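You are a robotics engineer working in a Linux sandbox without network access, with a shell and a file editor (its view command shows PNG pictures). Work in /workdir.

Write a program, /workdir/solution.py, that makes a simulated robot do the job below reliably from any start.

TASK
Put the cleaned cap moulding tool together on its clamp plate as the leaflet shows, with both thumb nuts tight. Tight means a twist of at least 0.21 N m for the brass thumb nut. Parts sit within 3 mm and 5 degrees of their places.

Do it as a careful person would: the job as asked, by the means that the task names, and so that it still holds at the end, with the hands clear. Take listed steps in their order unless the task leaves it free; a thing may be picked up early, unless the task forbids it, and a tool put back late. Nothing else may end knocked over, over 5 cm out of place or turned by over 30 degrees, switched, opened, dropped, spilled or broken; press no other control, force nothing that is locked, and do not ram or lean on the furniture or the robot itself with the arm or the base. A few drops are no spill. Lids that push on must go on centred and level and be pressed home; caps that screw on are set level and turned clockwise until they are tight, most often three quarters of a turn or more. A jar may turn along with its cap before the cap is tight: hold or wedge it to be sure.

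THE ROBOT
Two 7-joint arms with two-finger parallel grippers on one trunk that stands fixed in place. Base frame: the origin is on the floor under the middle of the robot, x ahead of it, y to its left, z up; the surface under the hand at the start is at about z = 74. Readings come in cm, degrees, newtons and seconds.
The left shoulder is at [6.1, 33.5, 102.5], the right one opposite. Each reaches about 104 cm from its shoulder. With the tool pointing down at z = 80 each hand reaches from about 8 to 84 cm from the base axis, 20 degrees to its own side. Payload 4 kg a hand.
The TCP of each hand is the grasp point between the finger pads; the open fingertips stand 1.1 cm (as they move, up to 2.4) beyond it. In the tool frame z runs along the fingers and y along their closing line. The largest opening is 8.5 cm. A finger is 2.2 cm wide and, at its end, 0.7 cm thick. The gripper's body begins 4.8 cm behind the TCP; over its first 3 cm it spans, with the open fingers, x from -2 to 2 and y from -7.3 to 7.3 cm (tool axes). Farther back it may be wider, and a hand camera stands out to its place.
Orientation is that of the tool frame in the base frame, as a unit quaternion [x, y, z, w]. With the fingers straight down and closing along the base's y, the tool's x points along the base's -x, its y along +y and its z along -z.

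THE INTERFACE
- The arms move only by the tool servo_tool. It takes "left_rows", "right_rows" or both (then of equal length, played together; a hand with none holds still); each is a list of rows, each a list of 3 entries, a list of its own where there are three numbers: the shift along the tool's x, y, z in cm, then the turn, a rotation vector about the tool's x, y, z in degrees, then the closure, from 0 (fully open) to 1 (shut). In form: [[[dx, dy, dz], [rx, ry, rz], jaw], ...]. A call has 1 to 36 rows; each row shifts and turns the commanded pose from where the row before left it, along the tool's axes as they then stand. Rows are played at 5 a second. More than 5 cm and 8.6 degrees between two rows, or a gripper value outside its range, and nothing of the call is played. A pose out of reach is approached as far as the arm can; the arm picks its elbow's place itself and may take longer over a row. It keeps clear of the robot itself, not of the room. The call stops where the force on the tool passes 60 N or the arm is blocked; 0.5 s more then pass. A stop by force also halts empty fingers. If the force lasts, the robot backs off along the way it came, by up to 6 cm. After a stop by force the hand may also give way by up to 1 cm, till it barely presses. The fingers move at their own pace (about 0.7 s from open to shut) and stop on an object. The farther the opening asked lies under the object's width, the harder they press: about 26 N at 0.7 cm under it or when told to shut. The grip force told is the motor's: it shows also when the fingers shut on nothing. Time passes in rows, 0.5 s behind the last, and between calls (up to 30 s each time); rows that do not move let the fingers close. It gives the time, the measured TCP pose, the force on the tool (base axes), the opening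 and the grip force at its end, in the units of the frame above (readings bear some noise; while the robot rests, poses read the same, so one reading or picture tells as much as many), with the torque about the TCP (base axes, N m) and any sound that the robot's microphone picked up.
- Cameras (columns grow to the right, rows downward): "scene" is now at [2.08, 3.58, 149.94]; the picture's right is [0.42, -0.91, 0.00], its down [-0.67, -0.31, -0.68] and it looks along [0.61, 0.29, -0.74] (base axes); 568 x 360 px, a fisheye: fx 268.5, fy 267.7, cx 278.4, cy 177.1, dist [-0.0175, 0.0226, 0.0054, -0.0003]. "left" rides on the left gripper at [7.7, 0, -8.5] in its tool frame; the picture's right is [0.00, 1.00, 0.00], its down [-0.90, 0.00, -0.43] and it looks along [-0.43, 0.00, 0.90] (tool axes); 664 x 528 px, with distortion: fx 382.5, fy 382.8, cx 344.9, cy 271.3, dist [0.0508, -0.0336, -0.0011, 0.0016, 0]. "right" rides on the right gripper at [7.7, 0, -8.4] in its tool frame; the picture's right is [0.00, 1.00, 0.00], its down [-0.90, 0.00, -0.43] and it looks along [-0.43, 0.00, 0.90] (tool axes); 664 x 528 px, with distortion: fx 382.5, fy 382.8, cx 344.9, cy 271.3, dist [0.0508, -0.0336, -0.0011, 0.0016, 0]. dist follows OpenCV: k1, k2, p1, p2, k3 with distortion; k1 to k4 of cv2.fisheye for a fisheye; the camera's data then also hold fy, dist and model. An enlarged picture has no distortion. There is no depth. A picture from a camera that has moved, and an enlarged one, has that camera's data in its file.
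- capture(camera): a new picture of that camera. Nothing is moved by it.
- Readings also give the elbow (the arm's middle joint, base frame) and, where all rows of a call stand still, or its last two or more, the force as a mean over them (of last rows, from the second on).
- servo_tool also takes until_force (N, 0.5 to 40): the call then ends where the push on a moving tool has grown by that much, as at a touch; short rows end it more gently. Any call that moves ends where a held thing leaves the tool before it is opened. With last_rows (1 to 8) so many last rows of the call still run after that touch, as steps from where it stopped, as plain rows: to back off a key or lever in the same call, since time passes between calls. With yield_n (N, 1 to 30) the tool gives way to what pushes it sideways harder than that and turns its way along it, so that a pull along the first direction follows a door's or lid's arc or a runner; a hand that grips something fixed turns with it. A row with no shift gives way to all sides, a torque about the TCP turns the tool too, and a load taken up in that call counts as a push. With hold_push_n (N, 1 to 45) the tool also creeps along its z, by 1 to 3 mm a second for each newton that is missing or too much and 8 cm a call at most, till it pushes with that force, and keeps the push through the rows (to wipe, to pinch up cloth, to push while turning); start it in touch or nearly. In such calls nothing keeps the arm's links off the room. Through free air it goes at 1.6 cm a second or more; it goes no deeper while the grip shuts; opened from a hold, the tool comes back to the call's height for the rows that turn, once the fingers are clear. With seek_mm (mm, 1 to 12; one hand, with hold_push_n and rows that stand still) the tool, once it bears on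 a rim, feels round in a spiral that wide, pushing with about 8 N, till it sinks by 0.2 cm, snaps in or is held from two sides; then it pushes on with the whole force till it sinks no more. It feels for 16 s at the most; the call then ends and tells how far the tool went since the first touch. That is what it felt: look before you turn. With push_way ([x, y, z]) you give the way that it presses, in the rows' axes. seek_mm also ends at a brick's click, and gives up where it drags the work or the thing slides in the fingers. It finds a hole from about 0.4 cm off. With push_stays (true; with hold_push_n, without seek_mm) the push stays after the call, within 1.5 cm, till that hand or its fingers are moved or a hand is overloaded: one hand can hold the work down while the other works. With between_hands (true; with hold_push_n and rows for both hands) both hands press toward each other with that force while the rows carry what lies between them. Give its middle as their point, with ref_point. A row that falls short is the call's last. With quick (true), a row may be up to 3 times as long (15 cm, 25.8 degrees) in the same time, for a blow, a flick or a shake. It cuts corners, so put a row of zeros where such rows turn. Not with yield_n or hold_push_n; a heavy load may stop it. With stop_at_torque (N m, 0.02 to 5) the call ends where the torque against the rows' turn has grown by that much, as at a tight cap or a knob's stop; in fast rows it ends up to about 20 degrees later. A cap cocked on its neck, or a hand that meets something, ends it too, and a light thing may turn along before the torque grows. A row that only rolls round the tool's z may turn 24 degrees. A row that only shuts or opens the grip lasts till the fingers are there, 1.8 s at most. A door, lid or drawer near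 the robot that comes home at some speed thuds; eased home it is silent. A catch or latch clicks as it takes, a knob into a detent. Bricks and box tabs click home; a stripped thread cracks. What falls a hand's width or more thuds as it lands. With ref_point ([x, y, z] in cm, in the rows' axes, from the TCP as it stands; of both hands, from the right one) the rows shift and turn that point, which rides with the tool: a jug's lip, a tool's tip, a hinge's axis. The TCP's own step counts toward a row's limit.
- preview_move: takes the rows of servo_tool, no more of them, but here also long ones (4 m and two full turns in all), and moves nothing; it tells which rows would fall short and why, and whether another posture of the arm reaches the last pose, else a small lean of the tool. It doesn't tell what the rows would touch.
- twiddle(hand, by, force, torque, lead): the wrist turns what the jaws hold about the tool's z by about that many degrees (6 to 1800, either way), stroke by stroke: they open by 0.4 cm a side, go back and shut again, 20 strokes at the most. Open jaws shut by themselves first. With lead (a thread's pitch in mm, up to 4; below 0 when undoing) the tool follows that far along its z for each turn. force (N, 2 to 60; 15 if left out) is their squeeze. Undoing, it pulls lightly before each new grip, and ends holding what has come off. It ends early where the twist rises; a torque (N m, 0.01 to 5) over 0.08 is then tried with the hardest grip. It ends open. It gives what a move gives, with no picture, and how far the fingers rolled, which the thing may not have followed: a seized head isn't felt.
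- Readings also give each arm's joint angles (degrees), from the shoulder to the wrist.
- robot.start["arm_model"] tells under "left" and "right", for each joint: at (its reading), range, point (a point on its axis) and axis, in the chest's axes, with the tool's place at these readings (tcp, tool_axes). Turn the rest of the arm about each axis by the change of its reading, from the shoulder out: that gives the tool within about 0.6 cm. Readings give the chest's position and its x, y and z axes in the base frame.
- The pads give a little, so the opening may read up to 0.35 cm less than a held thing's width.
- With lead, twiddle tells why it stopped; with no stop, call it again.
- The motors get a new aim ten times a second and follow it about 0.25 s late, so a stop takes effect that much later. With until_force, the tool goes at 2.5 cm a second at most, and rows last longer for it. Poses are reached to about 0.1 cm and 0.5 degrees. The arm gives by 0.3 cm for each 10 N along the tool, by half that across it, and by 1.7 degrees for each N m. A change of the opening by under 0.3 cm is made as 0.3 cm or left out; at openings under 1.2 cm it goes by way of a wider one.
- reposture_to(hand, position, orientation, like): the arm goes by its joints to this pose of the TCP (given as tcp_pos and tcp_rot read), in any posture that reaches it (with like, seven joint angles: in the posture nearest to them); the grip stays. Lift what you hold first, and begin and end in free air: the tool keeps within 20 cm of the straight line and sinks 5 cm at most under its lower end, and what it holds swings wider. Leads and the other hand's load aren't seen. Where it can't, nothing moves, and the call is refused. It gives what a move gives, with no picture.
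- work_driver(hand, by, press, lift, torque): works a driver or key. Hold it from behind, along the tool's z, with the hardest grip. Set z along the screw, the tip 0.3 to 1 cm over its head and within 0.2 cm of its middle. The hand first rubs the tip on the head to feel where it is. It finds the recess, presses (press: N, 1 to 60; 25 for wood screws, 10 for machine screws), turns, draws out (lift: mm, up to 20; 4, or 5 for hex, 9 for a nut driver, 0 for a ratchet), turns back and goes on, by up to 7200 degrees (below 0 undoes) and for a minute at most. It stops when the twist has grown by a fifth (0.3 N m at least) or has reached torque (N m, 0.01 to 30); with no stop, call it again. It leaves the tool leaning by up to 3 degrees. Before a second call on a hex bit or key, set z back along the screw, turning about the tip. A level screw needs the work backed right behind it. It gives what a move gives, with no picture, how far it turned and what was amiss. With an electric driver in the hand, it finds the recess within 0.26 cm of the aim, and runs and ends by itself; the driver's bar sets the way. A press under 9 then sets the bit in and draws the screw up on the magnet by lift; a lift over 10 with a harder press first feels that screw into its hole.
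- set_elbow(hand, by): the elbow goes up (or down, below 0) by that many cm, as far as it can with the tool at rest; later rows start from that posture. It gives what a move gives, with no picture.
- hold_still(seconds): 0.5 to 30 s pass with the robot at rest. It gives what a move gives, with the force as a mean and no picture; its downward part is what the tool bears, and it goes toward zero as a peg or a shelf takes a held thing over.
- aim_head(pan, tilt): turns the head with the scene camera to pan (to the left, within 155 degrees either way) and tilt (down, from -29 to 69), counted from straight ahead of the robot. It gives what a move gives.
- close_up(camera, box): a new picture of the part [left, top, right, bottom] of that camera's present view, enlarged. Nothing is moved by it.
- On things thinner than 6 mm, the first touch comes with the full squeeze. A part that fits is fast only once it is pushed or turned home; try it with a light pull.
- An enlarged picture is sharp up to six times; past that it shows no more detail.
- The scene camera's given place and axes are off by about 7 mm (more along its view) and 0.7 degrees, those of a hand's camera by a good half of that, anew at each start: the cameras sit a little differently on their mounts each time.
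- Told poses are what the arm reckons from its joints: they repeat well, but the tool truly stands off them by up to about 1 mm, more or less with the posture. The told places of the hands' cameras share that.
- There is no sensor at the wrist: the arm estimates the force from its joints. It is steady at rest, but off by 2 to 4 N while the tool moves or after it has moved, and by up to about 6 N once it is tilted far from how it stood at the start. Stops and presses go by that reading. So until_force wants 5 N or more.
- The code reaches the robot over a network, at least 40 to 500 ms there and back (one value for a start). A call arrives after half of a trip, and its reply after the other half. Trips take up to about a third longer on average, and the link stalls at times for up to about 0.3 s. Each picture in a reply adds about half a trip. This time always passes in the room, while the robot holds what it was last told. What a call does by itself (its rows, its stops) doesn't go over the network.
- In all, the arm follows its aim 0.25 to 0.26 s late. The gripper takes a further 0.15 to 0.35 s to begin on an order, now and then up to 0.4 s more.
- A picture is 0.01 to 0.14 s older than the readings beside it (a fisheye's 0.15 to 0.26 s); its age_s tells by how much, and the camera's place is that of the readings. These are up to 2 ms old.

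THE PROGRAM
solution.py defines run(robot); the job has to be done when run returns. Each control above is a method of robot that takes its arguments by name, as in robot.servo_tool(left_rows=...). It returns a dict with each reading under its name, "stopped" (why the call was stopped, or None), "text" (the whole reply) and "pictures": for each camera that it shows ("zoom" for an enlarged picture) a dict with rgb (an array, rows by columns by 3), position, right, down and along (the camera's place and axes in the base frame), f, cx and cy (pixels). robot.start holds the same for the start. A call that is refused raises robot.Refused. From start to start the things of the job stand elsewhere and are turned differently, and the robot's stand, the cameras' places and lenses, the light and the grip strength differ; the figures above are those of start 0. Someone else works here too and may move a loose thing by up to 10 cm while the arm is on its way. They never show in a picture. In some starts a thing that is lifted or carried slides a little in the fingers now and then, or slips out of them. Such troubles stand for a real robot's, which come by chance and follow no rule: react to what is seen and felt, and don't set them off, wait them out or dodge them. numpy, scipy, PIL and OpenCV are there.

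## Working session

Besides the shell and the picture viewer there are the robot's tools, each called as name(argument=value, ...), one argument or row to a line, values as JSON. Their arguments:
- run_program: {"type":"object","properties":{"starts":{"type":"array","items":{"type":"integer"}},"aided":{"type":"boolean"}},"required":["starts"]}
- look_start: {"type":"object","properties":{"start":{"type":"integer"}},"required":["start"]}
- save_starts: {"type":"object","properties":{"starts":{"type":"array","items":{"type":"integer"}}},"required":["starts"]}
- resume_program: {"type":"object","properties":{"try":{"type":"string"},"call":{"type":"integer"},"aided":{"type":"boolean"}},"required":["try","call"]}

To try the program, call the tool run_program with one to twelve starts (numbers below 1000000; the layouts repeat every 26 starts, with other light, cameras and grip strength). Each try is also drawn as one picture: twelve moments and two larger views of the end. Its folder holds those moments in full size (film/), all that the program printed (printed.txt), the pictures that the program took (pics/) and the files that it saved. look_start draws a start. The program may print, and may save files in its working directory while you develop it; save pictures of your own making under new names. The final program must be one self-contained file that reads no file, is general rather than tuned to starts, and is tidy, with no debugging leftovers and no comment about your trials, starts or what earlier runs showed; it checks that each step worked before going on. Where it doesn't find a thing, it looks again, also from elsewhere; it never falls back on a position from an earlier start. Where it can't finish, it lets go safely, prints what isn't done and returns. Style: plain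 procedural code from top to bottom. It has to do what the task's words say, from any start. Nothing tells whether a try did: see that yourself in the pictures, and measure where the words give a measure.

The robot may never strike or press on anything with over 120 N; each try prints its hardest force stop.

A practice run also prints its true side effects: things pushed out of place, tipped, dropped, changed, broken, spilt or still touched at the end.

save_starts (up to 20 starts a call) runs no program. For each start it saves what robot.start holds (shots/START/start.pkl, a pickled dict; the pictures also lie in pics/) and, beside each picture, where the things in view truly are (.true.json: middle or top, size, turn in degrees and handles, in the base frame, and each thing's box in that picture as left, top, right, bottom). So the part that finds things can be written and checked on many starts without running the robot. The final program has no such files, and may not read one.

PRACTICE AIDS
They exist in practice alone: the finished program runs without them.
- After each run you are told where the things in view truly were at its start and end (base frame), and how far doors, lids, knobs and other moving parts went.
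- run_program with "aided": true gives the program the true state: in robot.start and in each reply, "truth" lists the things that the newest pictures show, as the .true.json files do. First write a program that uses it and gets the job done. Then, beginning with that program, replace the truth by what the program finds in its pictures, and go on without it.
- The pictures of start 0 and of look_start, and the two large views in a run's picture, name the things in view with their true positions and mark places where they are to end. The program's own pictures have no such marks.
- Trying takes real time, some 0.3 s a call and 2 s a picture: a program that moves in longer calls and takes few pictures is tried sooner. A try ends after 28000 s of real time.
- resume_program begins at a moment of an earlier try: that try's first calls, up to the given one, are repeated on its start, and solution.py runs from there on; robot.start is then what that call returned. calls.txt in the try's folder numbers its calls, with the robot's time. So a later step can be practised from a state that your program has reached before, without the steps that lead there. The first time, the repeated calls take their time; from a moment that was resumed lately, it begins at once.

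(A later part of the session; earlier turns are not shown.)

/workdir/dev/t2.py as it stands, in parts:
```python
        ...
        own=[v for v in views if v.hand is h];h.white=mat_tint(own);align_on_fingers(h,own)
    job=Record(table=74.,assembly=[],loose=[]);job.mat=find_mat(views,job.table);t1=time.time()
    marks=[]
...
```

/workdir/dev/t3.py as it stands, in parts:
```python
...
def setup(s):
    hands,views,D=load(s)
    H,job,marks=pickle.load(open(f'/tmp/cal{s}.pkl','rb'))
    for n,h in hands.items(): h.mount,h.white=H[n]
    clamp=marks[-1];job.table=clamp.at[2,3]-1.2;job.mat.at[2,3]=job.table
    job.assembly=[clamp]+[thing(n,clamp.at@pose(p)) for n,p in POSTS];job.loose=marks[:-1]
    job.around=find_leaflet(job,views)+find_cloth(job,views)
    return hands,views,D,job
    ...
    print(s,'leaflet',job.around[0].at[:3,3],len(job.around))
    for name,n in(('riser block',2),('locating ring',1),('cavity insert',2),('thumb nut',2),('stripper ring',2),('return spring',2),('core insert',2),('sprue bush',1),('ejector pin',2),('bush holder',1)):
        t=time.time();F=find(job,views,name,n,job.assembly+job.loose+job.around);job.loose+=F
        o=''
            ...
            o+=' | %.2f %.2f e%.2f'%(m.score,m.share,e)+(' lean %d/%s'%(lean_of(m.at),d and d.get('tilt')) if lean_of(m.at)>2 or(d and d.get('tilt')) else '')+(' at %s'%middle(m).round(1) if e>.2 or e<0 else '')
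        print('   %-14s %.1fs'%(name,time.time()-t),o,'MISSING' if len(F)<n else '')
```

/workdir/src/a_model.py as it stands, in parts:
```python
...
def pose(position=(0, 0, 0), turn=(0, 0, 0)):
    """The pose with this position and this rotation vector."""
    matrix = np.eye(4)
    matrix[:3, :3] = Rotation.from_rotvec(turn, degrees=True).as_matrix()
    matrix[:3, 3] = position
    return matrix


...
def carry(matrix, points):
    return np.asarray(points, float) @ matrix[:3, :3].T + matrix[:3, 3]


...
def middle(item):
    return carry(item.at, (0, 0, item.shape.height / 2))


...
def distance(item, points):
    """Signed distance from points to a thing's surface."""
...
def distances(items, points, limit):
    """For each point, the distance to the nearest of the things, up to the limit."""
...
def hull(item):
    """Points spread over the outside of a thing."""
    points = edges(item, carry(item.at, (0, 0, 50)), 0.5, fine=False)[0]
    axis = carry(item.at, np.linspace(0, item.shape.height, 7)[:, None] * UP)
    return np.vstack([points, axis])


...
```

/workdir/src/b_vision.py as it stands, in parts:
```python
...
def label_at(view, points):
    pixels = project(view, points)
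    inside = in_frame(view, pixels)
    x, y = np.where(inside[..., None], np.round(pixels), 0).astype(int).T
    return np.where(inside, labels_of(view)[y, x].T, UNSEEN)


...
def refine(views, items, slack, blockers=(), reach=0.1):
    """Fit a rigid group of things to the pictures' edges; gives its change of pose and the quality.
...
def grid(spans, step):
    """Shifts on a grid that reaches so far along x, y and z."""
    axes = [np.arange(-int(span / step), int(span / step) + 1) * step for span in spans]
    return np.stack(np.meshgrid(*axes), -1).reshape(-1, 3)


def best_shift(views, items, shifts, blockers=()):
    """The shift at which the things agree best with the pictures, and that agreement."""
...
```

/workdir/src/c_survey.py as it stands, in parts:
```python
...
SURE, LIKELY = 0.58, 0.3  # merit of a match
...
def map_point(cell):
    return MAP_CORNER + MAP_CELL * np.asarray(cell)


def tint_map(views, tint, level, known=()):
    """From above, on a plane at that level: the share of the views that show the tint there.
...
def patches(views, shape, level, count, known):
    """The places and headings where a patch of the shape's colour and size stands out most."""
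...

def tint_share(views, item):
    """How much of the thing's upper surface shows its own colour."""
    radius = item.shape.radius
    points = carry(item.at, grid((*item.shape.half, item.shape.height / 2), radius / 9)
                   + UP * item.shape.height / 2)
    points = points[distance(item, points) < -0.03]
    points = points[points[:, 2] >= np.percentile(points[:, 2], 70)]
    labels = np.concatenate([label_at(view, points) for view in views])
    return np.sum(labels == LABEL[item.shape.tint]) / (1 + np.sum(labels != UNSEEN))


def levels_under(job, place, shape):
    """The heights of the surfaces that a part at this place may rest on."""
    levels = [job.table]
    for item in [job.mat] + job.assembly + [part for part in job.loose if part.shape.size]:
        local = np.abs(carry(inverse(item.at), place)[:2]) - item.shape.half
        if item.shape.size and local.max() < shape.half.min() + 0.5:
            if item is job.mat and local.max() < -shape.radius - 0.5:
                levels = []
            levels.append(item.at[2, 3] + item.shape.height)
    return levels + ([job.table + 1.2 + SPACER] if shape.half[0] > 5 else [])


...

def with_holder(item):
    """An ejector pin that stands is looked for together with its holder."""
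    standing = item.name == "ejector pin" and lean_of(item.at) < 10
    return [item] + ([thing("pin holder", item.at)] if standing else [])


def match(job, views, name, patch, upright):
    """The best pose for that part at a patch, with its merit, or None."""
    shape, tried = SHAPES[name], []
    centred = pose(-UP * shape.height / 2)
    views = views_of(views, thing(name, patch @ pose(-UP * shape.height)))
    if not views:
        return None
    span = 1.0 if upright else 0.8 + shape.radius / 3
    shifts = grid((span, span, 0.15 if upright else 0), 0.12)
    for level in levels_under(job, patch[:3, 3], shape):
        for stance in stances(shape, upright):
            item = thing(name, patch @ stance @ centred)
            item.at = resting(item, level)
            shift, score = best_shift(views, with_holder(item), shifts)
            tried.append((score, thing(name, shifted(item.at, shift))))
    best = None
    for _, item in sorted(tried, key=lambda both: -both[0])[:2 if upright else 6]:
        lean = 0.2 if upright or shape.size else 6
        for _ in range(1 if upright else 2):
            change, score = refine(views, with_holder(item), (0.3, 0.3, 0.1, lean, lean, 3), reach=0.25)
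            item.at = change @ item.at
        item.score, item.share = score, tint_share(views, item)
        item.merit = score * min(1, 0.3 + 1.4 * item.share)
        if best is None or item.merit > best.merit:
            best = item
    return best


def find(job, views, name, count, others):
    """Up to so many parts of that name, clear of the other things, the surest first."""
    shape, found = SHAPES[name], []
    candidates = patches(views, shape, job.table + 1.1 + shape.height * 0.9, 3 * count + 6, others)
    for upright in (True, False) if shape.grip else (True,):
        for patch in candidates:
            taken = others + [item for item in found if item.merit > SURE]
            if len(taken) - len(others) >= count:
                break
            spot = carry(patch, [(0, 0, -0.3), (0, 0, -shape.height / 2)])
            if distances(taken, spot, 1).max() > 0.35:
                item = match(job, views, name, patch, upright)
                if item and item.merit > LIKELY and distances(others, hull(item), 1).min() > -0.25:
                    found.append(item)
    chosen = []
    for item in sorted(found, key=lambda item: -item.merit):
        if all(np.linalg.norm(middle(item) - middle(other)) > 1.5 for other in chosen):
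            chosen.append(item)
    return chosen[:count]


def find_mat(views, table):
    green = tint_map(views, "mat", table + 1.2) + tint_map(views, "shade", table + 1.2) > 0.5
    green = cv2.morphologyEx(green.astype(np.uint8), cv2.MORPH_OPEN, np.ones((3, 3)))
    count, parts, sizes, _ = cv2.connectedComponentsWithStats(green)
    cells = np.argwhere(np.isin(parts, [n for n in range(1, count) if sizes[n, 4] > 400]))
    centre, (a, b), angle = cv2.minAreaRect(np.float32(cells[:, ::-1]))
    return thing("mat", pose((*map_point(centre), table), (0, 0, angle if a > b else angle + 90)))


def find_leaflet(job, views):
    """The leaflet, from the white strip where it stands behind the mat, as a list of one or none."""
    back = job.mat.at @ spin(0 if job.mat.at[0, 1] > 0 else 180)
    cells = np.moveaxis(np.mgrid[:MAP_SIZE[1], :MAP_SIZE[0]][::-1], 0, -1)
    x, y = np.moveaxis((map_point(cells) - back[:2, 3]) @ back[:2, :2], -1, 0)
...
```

View /tmp/a.png

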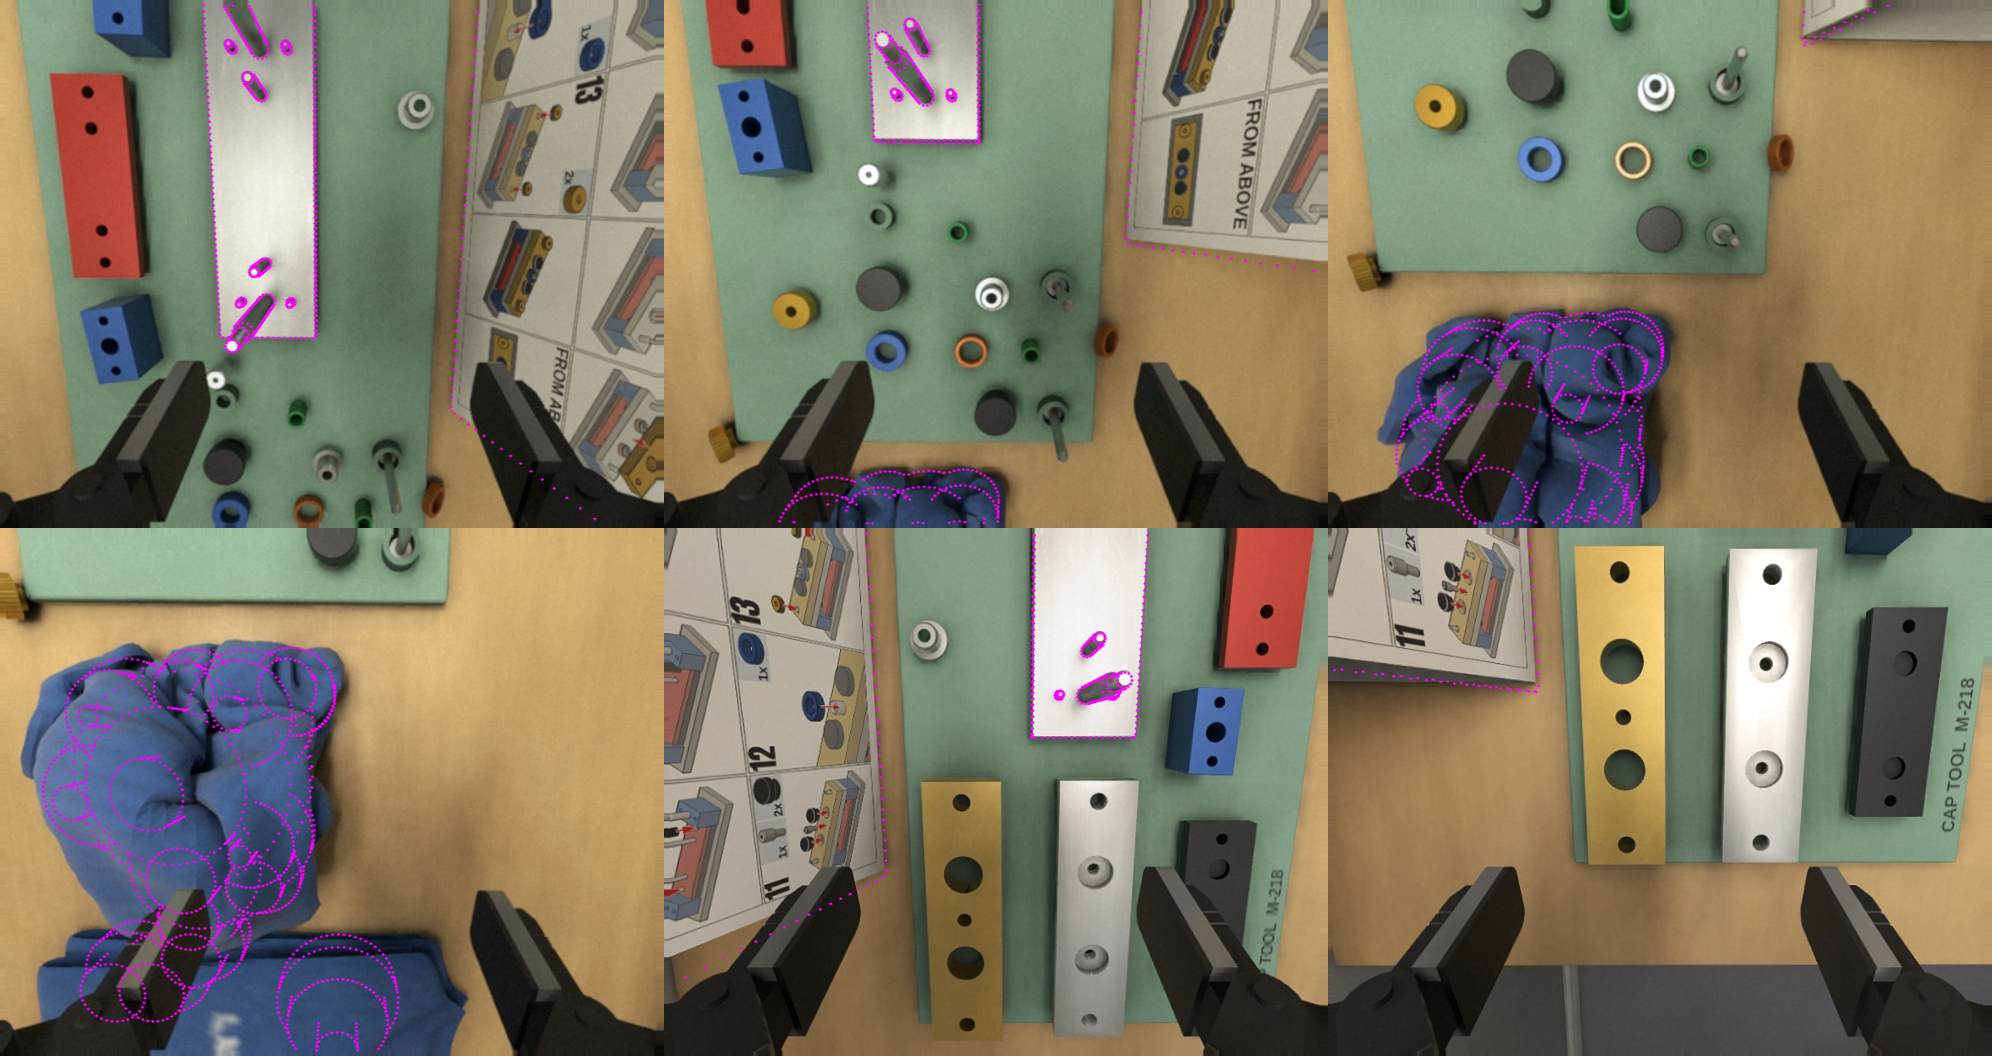

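```bash
cd /workdir/src; python3 - <<'EOF'
s=open('c_survey.py').read()
a=s.index('def tint_share');b=s.index('def levels_under')
s=s[:a]+'''def tint_share(views, item):
    """How much of the thing's top shows its own colour. A holder's top is the mat's colour."""
    shape = item.shape
    points = grid((*shape.half, shape.height / 2), min(shape.half.min() / 5, 0.3))
    points = carry(item.at, points + UP * shape.height / 2)
    points = points[distance(item, points) < -0.03]
    points = points[points[:, 2] > points[:, 2].max() - 0.35]
    labels = np.concatenate([label_at(view, points) for view in views])
    own = [LABEL[shape.tint]] + [LABEL["mat"]] * (shape.tint == "shade")
    return np.isin(labels, own).sum() / (1 + np.sum(labels != UNSEEN))


'''+s[b:]
a=s.index('def with_holder');b=s.index('def match')
s=s[:a]+'''def holders_of(job, item):
    """The holder that a part stands in, as a list of one or none."""
    return [holder for holder in job.around if holder.shape.tint == "shade"
            and np.linalg.norm(holder.at[:3, 3] - item.at[:3, 3]) < 0.7]


'''+s[b:]
s=s.replace("best_shift(views, with_holder(item), shifts)","best_shift(views, [item] + holders_of(job, item), shifts)")
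s=s.replace("            change, score = refine(views, with_holder(item), (0.3, 0.3, 0.1, lean, lean, 3), reach=0.25)","            change, score = refine(views, [item] + holders_of(job, item),\n                                   (0.3, 0.3, 0.1, lean, lean, 3), reach=0.25)")
a=s.index('def find(');b=s.index('def find_mat')
s=s[:a]+'''def find(job, views, name, count, others):
    """Up to so many parts of that name, clear of the other things, the surest first."""
    shape, found = SHAPES[name], []
    level = job.table + 1.1 + shape.height * (0.5 if shape.tint == "shade" else 0.9)
    candidates = [pose((*holder.at[:2, 3], level)) for holder in job.around
                  if (name, holder.name) == ("ejector pin", "pin holder")]
    candidates += [patch for patch in patches(views, shape, level, 3 * count + 8, others)
                   if cv2.pointPolygonTest(job.bench, patch[:2, 3].tolist(), False) > 0]
    for upright in (True, False) if shape.grip else (True,):
        tries = 20 if upright else count + 2
        for patch in candidates:
            sure = [item for item in found if item.merit > SURE]
            spot = carry(patch, [(0, 0, -0.3), (0, 0, -shape.height / 2)])
            if len(sure) < count and tries and distances(others + sure, spot, 1).max() > 0.35:
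                tries -= 1
                item = match(job, views, name, patch, upright)
                if item and item.merit > LIKELY and distances(others, hull(item), 1).min() > -0.25:
                    found = [other for other in found if other.merit > item.merit or apart(item, other)]
                    found += [item] * all(apart(item, other) for other in found)
    return sorted(found, key=lambda item: -item.merit)[:count]


def apart(item, other):
    return np.linalg.norm(middle(item) - middle(other)) > 1.5


def find_bench(views, table):
    """The outline of the table top, as far as it was seen."""
    plain = sum(tint_map(views, tint, table) for tint in ("mat", "wood")) > 0.5
    plain = cv2.morphologyEx(plain.astype(np.uint8), cv2.MORPH_OPEN, np.ones((7, 7)))
    return cv2.convexHull(np.float32(map_point(np.argwhere(plain)[:, ::-1])))


'''+s[b:]
s=s.replace('''        item.merit = score * min(1, 0.3 + 1.4 * item.share)''','''        item.merit = score * min(1, 0.3 + 1.4 * item.share) * (1.1 if upright else 1)''')
open('c_survey.py','w').write(s)
for f in('t2','t3'):
    s=open(f'../dev/{f}.py').read()
    if f=='t2': s=s.replace("loose=[]);","loose=[],around=[],bench=find_bench(views,74.));")
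    else:
        s=s.replace("    job.around=","    job.bench=find_bench(views,job.table);job.around=").replace(",('bush holder',1)","").replace("('ejector pin',2)","('pin holder',2),('bush holder',1),('ejector pin',2)").replace("job.loose+=F","(job.around if 'holder' in name else job.loose).extend(F)")
        s=s.replace("        print('   %-14s %.1fs'%(name,time.time()-t),o,'MISSING' if len(F)<n else '')","        if len(F)<n or ' at ' in o or 'lean' in o or min(m.merit for m in F)<.68 or time.time()-t>1: print('   %-14s %.1fs'%(name,time.time()-t),o,'MISSING' if len(F)<n else '')")
    open(f'../dev/{f}.py','w').write(s)
EOF
cd ../dev; (OMP_NUM_THREADS=1 python3 t3.py "[0,1,2,3,4]" > /tmp/o1 &  OMP_NUM_THREADS=1 python3 t3.py "[5,6,12,15]" >/tmp/o2; wait); cat /tmp/o1 /tmp/o2
```

```text
0 leaflet [79.75  3.05 73.99] 15
   pin holder     0.8s  | 0.52 0.97 e-1.00 at [ 74.  -30.6  75.8] | 0.49 1.00 e-1.00 at [ 74.  -19.8  75.8] 
   bush holder    0.1s  | 0.55 1.00 e-1.00 at [ 60.4 -14.5  75.7] 
   ejector pin    0.1s  | 0.57 0.79 e0.07 | 0.53 0.82 e0.16 
1 leaflet [79.75  2.88 73.99] 15
   cavity insert  0.1s  | 0.85 0.79 e0.14 | 0.77 0.91 e0.09 lean 179/180 
   pin holder     0.8s  | 0.55 0.95 e-1.00 lean 179/None at [ 74.  -30.7  75.8] | 0.52 1.00 e-1.00 at [ 73.9 -19.9  75.8] 
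   bush holder    0.1s  | 0.55 1.00 e-1.00 lean 179/None at [ 60.3 -14.5  75.8] 
   ejector pin    0.1s  | 0.55 0.63 e0.05 | 0.55 0.60 e0.07 
2 leaflet [79.75  3.   73.94] 15
   thumb nut      0.1s  | 0.87 0.72 e0.09 | 0.79 0.97 e0.25 at [ 73.2 -39.2  74.6] 
   return spring  0.1s  | 0.81 0.99 e0.21 at [ 74.4 -10.5  76.1] | 0.80 0.99 e0.22 at [ 74.  -25.4  76.1] 
   pin holder     0.9s  | 0.51 0.99 e-1.00 at [ 74.  -20.   75.7] | 0.49 0.95 e-1.00 lean 179/None at [ 74.  -30.8  75.7] 
   bush holder    0.1s  | 0.60 1.00 e-1.00 at [ 60.4 -14.5  75.8] 
   ejector pin    0.2s  | 0.60 0.66 e0.08 | 0.55 0.54 e0.09 
3 leaflet [80.1   4.98 73.96] 15
   thumb nut      2.7s  | 0.83 0.75 e0.09 | 0.61 0.98 e0.09 lean 49/50 
   stripper ring  1.5s  | 0.86 0.69 e0.07 | 0.64 0.98 e0.19 lean 43/47 
   sprue bush     0.1s  | 0.61 0.97 e0.03 
   pin holder     0.9s  | 0.48 0.99 e-1.00 at [ 73.9 -19.9  75.8] | 0.47 0.96 e-1.00 lean 179/None at [ 74.  -30.6  75.7] 
   bush holder    0.7s  | 0.52 1.00 e-1.00 lean 179/None at [ 60.4 -14.5  75.7] 
   ejector pin    5.3s  | 0.56 0.50 e0.05 | 0.52 0.64 e0.06 
4 leaflet [85.25  1.64 73.96] 15
   sprue bush     2.4s  | 0.50 0.97 e0.10 
   pin holder     0.8s  | 0.55 0.99 e-1.00 at [ 79.  -30.6  75.9] | 0.48 0.99 e-1.00 at [ 79.  -19.8  75.8] 
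   bush holder    0.1s  | 0.57 1.00 e-1.00 at [ 65.4 -14.5  75.8] 
   ejector pin    0.1s  | 0.55 0.76 e0.15 | 0.55 0.63 e0.08 
5 leaflet [80.   -5.8  73.97] 15
   thumb nut      0.1s  | 0.87 0.69 e9.50 at [ 51.5 -43.7  75.9] | 0.86 0.99 e0.05 
   sprue bush     0.1s  | 0.59 0.98 e0.02 
   pin holder     0.7s  | 0.52 0.96 e-1.00 lean 179/None at [ 74.  -40.7  75.8] | 0.48 0.95 e-1.00 at [ 74.  -29.9  75.8] 
   bush holder    0.1s  | 0.53 1.00 e-1.00 at [ 60.4 -24.5  75.7] 
   ejector pin    2.8s  | 0.54 0.81 e0.13 | 0.48 0.65 e0.03 
6 leaflet [79.75  3.   73.98] 15
   cavity insert  0.1s  | 0.79 0.98 e0.07 | 0.68 0.91 e0.06 lean 0/3 
   stripper ring  1.6s  | 0.88 0.97 e0.07 | 0.63 0.98 e0.04 lean 50/49 
   sprue bush     0.1s  | 0.53 0.95 e0.05 
   pin holder     0.8s  | 0.50 0.98 e-1.00 at [ 74.  -19.9  75.8] | 0.46 0.95 e-1.00 lean 179/None at [ 74.  -30.7  75.8] 
   bush holder    0.1s  | 0.55 1.00 e-1.00 lean 179/None at [ 60.4 -14.5  75.8] 
   ejector pin    7.5s  | 0.53 0.81 e0.05 | 0.52 0.77 e0.14 
12 leaflet [80.    1.95 74.03] 15
   stripper ring  1.4s  | 0.88 0.66 e0.11 | 0.66 0.97 e0.07 lean 47/49 
   sprue bush     0.1s  | 0.56 0.94 e0.12 
   pin holder     0.6s  | 0.48 0.96 e-1.00 lean 179/None at [ 73.9 -25.7  75.8] | 0.45 0.94 e-1.00 at [ 74.  -14.9  75.8] 
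   bush holder    0.5s  | 0.51 1.00 e-1.00 at [60.4 -9.5 75.8] 
   ejector pin    5.3s  | 0.57 0.74 e0.09 | 0.48 0.61 e0.12 
15 leaflet [80.    1.38 73.99] 15
   cavity insert  0.1s  | 0.80 0.97 e0.07 | 0.76 0.93 e0.06 lean 179/180 
   pin holder     0.7s  | 0.53 0.99 e-1.00 lean 179/None at [ 74.  -19.9  75.8] | 0.48 0.95 e-1.00 at [ 74.  -30.7  75.8] 
   bush holder    0.1s  | 0.59 1.00 e-1.00 lean 179/None at [ 60.4 -14.5  75.8] 
   ejector pin    0.1s  | 0.58 0.63 e0.05 | 0.53 0.76 e0.16 
```

```bash
cd /workdir; ls; ls src dev
```

```text
dev
pics
runs
shots
solution.py
src
start0
dev:
cal.pkl
cal0.py
cal1.pkl
cal1.py
col.py
data.py
e1.py
e2.py
e3.py
e4.py
fing.py
fing2.py
geo.py
leaf.py
lib0.py
lib1.py
meas.py
meas2.py
meas3.py
meas4.py
mont.py
t1.py
t2.py
t3.py
t4.py
tv.py
vis0.py

src:
a_model.py
b_vision.py
c_survey.py
```

```bash
cd /workdir; cat src/a_model.py
```

```text
"""Assemble the cap moulding tool on its clamp plate, in the leaflet's order.

The hand cameras survey the bench and are calibrated on the plates and on the
fingertips. Each part is then measured where it lies, again in the fingers, and
against its seat, before it is lowered under a force guard and checked.
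Lengths are in cm and angles in degrees. A pose is a 4 x 4 matrix; a part's own
frame has its origin in the middle of its underside and z pointing up.
"""
from types import SimpleNamespace as Record

import cv2
import numpy as np
from scipy.spatial.transform import Rotation

# ---------------------------------------------------------------- the parts


def solid(tint, size=None, tiers=(), holes=(), bevel=0.0, grip=None, two_way=False):
    """A block (size) or a turned part (tiers of radius, foot, top), less its holes.

    A hole is x, y, radius, foot, top. The grip is the band (foot, top) that the
    fingers take. A two-way part may be fitted either way up.
    """
    if size:
        half, height = np.array(size[:2]) / 2, size[2]
    else:
        half, height = np.full(2, max(tier[0] for tier in tiers)), tiers[-1][2]
    return Record(tint=tint, size=size, tiers=tiers, holes=holes, bevel=bevel, grip=grip,
                  two_way=two_way, half=half, height=height,
                  radius=float(np.hypot(np.hypot(*half) if size else half[0], height / 2)))


def pair(x, y, radius, foot, top):
    return [(x, y, radius, foot, top), (-x, -y, radius, foot, top)]


SHAPES = {
    "mat": solid("mat", (74, 31, 1.2)),
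    "leaflet": solid("steel", (43, 0.6, 30)),
    "clamp plate": solid("steel", (23.9, 7.5, 1.2)),
    "pillar": solid("steel", tiers=[(0.6, 0, 7.2), (0.39, 7.55, 9.5)], bevel=0.08),
    "guide pin": solid("steel", tiers=[(0.4, 0, 4.0)], bevel=0.18),
    "dowel": solid("steel", tiers=[(0.3, 0, 1.0)], bevel=0.15),
    "pin holder": solid("shade", tiers=[(1.3, 0, 1.2)], holes=[(0, 0, 0.88, 0, 1.2)]),
    "bush holder": solid("shade", tiers=[(1.0, 0, 1.2)], holes=[(0, 0, 0.59, 0, 1.2)]),
    "riser block": solid("blue", (3, 5.6, 4), grip=(2.0, 4), two_way=True,
                         holes=[(0, 0, 0.63, 0, 4)] + pair(0, 1.9, 0.33, 0, 4)),
    "ejector plate": solid("black", (14.4, 5, 1), grip=(0, 1),
                           holes=pair(6, 0, 0.43, 0, 1) + pair(3.6, 0, 0.84, 0.6, 1)),
    "ejector pin": solid("steel", tiers=[(0.8, 0, 0.4), (0.4, 0.4, 6.5)], bevel=0.18,
                         grip=(3.8, 6.5)),
    "retainer plate": solid("red", (14.4, 5, 0.8), grip=(0, 0.8), two_way=True,
                            holes=pair(6, 0, 0.425, 0, 0.8) + pair(3.6, 0, 0.445, 0, 0.8)),
    "return spring": solid("green", tiers=[(0.77, 0, 2.1)], holes=[(0, 0, 0.5, 0, 2.1)],
                           grip=(0.6, 2.1), two_way=True),
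    "core plate": solid("steel", (21, 5.6, 1.6), grip=(0, 1.6),
                        holes=pair(9, 0, 0.62, 0, 1.6) + pair(3.6, 0, 1.33, 0.9, 1.6)
                        + pair(3.6, 0, 0.44, 0, 0.9)),
    "core insert": solid("steel", tiers=[(1.3, 0, 0.7), (0.9, 0.7, 2.1)], bevel=0.14,
                         holes=[(0, 0, 0.43, 0, 2.1)], grip=(0.75, 2.1)),
    "stripper ring": solid("copper", tiers=[(1.35, 0, 0.9)], holes=[(0, 0, 0.935, 0, 0.9)],
                           bevel=0.08, grip=(0, 0.9), two_way=True),
    "cavity plate": solid("brass", (21, 5.6, 2), grip=(0, 2),
                          holes=pair(9, 0, 0.62, 0, 2) + pair(3.6, 0, 1.43, 0, 2)
                          + [(0, 0, 0.52, 0, 2)]),
    "sprue bush": solid("steel", tiers=[(0.5, 0, 1.8), (0.8, 1.8, 3.3)], bevel=0.135,
                        holes=[(0, 0, 0.21, 0, 3.3)], grip=(1.8, 3.3)),
    "cavity insert": solid("black", tiers=[(1.39, 0, 1.08), (1.7, 1.08, 2.04)], bevel=0.08,
                           holes=[(0, 0, 0.95, 0, 0.7)], grip=(1.08, 2.04)),
    "locating ring": solid("blue", tiers=[(1.6, 0, 1.05)], holes=[(0, 0, 0.836, 0, 1.05)],
                           bevel=0.06, grip=(0, 1.05), two_way=True),
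    "thumb nut": solid("brass", tiers=[(0.8, 0, 0.48), (1.48, 0.48, 1.52)], bevel=0.08,
                       holes=[(0, 0, 0.43, 0, 1.52)], grip=(0.48, 1.52)),
}

# What stands on the clamp plate from the start: name and place in the plate's frame.
POSTS = ([("pillar", (x, 0, 1.2)) for x in (-9, 9)]
         + [("guide pin", (x, 0, 1.2)) for x in (-6, 6)]
         + [("dowel", (x, y, 1.2)) for x in (-9, 9) for y in (-1.9, 1.9)])

# The leaflet: part, its seats along the clamp plate, the height of its underside
# there, and the height at which it first meets what guides it.
STEPS = [
    ("riser block", (-9, 9), 1.2, 10.7),
    ("ejector plate", (0,), 1.2, 5.2),
    ("ejector pin", (-3.6, 3.6), 1.8, 2.2),
    ("retainer plate", (0,), 2.2, 8.3),
    ("return spring", (-6, 6), 3.0, 5.2),
    ("core plate", (0,), 5.2, 10.7),
    ("core insert", (-3.6, 3.6), 6.1, 8.3),
    ("stripper ring", (-3.6, 3.6), 6.8, 8.2),
    ("cavity plate", (0,), 6.8, 10.7),
    ("sprue bush", (0,), 7.0, 8.8),
    ("cavity insert", (-3.6, 3.6), 7.72, 8.8),
    ("locating ring", (0,), 8.8, 10.3),
    ("thumb nut", (-9, 9), 8.8, 10.7),
]

# Colours as log(red / green), log(blue / green) and log(green), each less the mat's.
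TINTS = {
    "mat": (0, 0, 0), "wood": (0.37, -0.2, 0), "steel": (0.2, 0.12, 0.05),
    "black": (0.21, 0.14, -0.95), "blue": (-0.15, 0.59, -0.4), "red": (1.08, 0.02, -0.6),
    "copper": (0.66, -0.39, -0.6), "brass": (0.4, -0.56, -0.1), "green": (-0.5, -0.37, -0.5),
    "shade": (-0.04, -0.02, -0.8),
}
LABEL = {tint: number for number, tint in enumerate(TINTS)}
UNSEEN = len(TINTS)

# ----------------------------------------------------------------- geometry

UP = np.array([0.0, 0.0, 1.0])


def pose(position=(0, 0, 0), turn=(0, 0, 0)):
    """The pose with this position and this rotation vector."""
    matrix = np.eye(4)
    matrix[:3, :3] = Rotation.from_rotvec(turn, degrees=True).as_matrix()
    matrix[:3, 3] = position
    return matrix


def spin(angle):
    return pose(turn=(0, 0, angle))


def inverse(matrix):
    return np.linalg.inv(matrix)


def carry(matrix, points):
    return np.asarray(points, float) @ matrix[:3, :3].T + matrix[:3, 3]


def turn_of(matrix):
    return Rotation.from_matrix(matrix[:3, :3]).as_rotvec(degrees=True)


def lean_of(matrix):
    """The angle between a pose's z and the vertical."""
    return float(np.degrees(np.arccos(np.clip(matrix[2, 2], -1, 1))))


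def shifted(matrix, shift):
    return pose(shift) @ matrix


def thing(name, at, shape=None):
    return Record(name=name, at=at, shape=shape or SHAPES[name])


def middle(item):
    return carry(item.at, (0, 0, item.shape.height / 2))


def moved(items, change):
    return [thing(item.name, change @ item.at, item.shape) for item in items]


def prism(side, z, foot, top):
    """Signed distance to an upright prism, from the signed distance to its side."""
    end = np.maximum(foot - z, z - top)
    return np.minimum(np.maximum(side, end), 0) + np.hypot(np.maximum(side, 0), np.maximum(end, 0))


def distance(item, points):
    """Signed distance from points to a thing's surface."""
    shape = item.shape
    x, y, z = ((points - item.at[:3, 3]) @ item.at[:3, :3]).astype(np.float32).T
    if shape.size:
        side = prism(np.abs(x) - shape.half[0], y, -shape.half[1], shape.half[1])
        gap = prism(side, z, 0, shape.height)
    else:
        radius = np.hypot(x, y)
        tiers = [prism(radius - r, z, foot, top) for r, foot, top in shape.tiers]
        bevel = (radius - shape.tiers[-1][0] + z - shape.height + shape.bevel) * 0.707
        gap = np.min(tiers[:-1] + [np.maximum(tiers[-1], bevel)], axis=0)
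    for hole_x, hole_y, r, foot, top in shape.holes:
        foot, top = (foot if foot > 0 else -9), (top if top < shape.height else top + 9)
        wall = np.hypot(x - hole_x, y - hole_y) - r
        gap = np.maximum(gap, -np.maximum(wall, np.maximum(foot - z - 0.03, z - top - 0.03)))
    return gap


def distances(items, points, limit):
    """For each point, the distance to the nearest of the things, up to the limit."""
    nearest = np.full(len(points), float(limit))
    low, high = points.min(0), points.max(0)
    for item in items:
        centre, reach = middle(item), item.shape.radius + limit
        if np.all(centre + reach > low) and np.all(centre - reach < high):
            near = np.flatnonzero(((points - centre) ** 2).sum(1) < reach ** 2)
            nearest[near] = np.minimum(nearest[near], distance(item, points[near]))
    return nearest


def ring(x, y, z, radius, spacing):
    count = int(np.clip(2 * np.pi * radius / spacing, 12, 64))
    angle = np.arange(count) * 2 * np.pi / count
    cos, sin = np.cos(angle), np.sin(angle)
    return np.c_[x + radius * cos, y + radius * sin, z + 0 * cos], np.c_[-sin, cos, 0 * cos]


def line(start, end, spacing):
    start, way = np.array(start, float), np.subtract(end, start)
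    length = np.linalg.norm(way)
    count = int(np.clip(length / spacing, 1, 60))
    along = (np.arange(count)[:, None] + 0.5) / count
    return start + along * way, np.tile(way / length, (count, 1))


def joined(curves):
    return np.vstack([curve[0] for curve in curves]), np.vstack([curve[1] for curve in curves])


def edges(item, eye, spacing, fine=True):
    """Points and tangents along a thing's edges, and along its contour as seen from the eye."""
    shape, curves = item.shape, []
    eye = carry(inverse(item.at), eye)
    if shape.size:
        corners = np.array([(-1, -1), (1, -1), (1, 1), (-1, 1)]) * shape.half
        for a, b in zip(corners, np.roll(corners, 1, 0)):
            curves += [line((*a, z), (*b, z), spacing) for z in (0, shape.height)]
            curves.append(line((*a, 0), (*a, shape.height), spacing))
    for r, foot, top in shape.tiers:
        bevel = shape.bevel if top == shape.height else 0
        rims = [(r, top - bevel), (r - bevel, top)]
        if not (bevel and fine):
            rims = [np.mean(rims, axis=0)]
        curves += [ring(0, 0, z, radius, spacing) for radius, z in [(r, foot)] + rims]
        if np.hypot(*eye[:2]) > r:
            for side in (-1, 1):
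                angle = np.arctan2(eye[1], eye[0]) + side * np.arccos(r / np.hypot(*eye[:2]))
                x, y = r * np.cos(angle), r * np.sin(angle)
                curves.append(line((x, y, foot), (x, y, top - bevel), spacing))
    for x, y, r, foot, top in shape.holes:
        curves += [ring(x, y, z, r, spacing) for z in (foot, top)]
    points, tangents = joined(curves)
    return carry(item.at, points), tangents @ item.at[:3, :3].T


def hull(item):
    """Points spread over the outside of a thing."""
    points = edges(item, carry(item.at, (0, 0, 50)), 0.5, fine=False)[0]
    axis = carry(item.at, np.linspace(0, item.shape.height, 7)[:, None] * UP)
    return np.vstack([points, axis])


def resting(item, level):
    """The thing's pose, raised or lowered so that its lowest point is at that level."""
    return shifted(item.at, UP * (level - hull(item)[:, 2].min()))


# ----------------------------------------------------------------- the hand

CAMERA = np.array([7.7, 0, -8.5])
PAD_HALF, PAD_THICK, PAD_CORNER = 1.1, 0.65, 0.5


def tip_depth(gap):
    """How far the fingertips stand beyond the TCP at this opening."""
    return np.sqrt(5.71 ** 2 - (gap / 2 - 0.49) ** 2) - 3.18


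def hand_blocks(gap):
    """The hand as blocks in the tool frame, fingers first; each is x, y and z from and to."""
    tip, pad = tip_depth(gap), gap / 2
    finger = [(-PAD_HALF, PAD_HALF, pad, pad + 0.7, tip - 3.75, tip),
              (-0.8, 0.8, pad + 0.7, pad + 1.45, tip - 3.75, tip - 0.55),
              (-1.4, 1.4, pad + 0.3, pad + 3.1, tip - 5.2, tip - 3.7),
              (-1.75, 1.75, min(pad, 1.5), pad + 3.3, tip - 6.6, tip - 4.5),
              (-1.75, 1.75, 1.5, max(pad + 3.3, 6.3), -8.6, tip - 6.2)]
    mirrored = [(x0, x1, -y1, -y0, z0, z1) for x0, x1, y0, y1, z0, z1 in finger]
    body = [(-1.9, 1.9, -3.7, 3.7, -9, -4.8), (-3.7, 3.7, -3.7, 3.7, -15, -8.9),
            (3.7, 9.9, -1.4, 1.4, -11, -7.7), (-5.5, -3.7, -1.8, 1.8, -11.8, -7.9),
            (0, 8, -4.5, 4.5, -15, -12.4), (-4.7, 4.7, -4.7, 4.7, -30, -15)]
    return [block for both in zip(finger, mirrored) for block in both] + body


def hand_points(gap):
    """Points spread over the hand in the tool frame, closest on the fingers."""
    points = []
    for number, block in enumerate(hand_blocks(gap)):
        spacing = 0.45 if number < 4 else 0.8 if number < 10 else 1.4
        spans = list(zip(block[::2], block[1::2]))
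        axes = [np.linspace(a, b, int(np.ceil((b - a) / spacing)) + 1) for a, b in spans]
        grid = np.stack(np.meshgrid(*axes), -1).reshape(-1, 3)
        points.append(grid[((grid == block[::2]) | (grid == block[1::2])).any(1)])
    return np.vstack(points)


def finger_things(tool, gap):
    """The fingers as things, for what they hide from the hand's camera."""
    return [thing("finger", tool @ pose(((x0 + x1) / 2, (y0 + y1) / 2, z0)),
                  solid("black", (x1 - x0 + 0.06, y1 - y0 + 0.06, z1 - z0 + 0.03)))
            for x0, x1, y0, y1, z0, z1 in hand_blocks(gap)[:8]]


def fingertip_edges(gap):
    """The contour of both fingertips in the tool frame, as the hand's camera sees it."""
    tip, curves = tip_depth(gap), []
    flat, bend = PAD_HALF - PAD_CORNER, tip - PAD_CORNER
    arc = np.radians(np.linspace(10, 80, 7))
    crest_x, crest_z = flat + 0.68 * PAD_CORNER, bend + 0.73 * PAD_CORNER
    for side in (-1, 1):
        inner, outer = side * gap / 2, side * (gap / 2 + PAD_THICK)
        curves += [line((-PAD_HALF, inner, bend), (-PAD_HALF, inner, tip - 3), 0.2),
                   line((flat, inner, tip), (-flat, inner, tip), 0.15),
                   line((crest_x, inner, crest_z), (crest_x, outer, crest_z), 0.07),
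                   (np.c_[-flat - PAD_CORNER * np.cos(arc), inner + 0 * arc,
                          bend + PAD_CORNER * np.sin(arc)],
                    np.c_[np.sin(arc), 0 * arc, np.cos(arc)])]
    return joined(curves)
```

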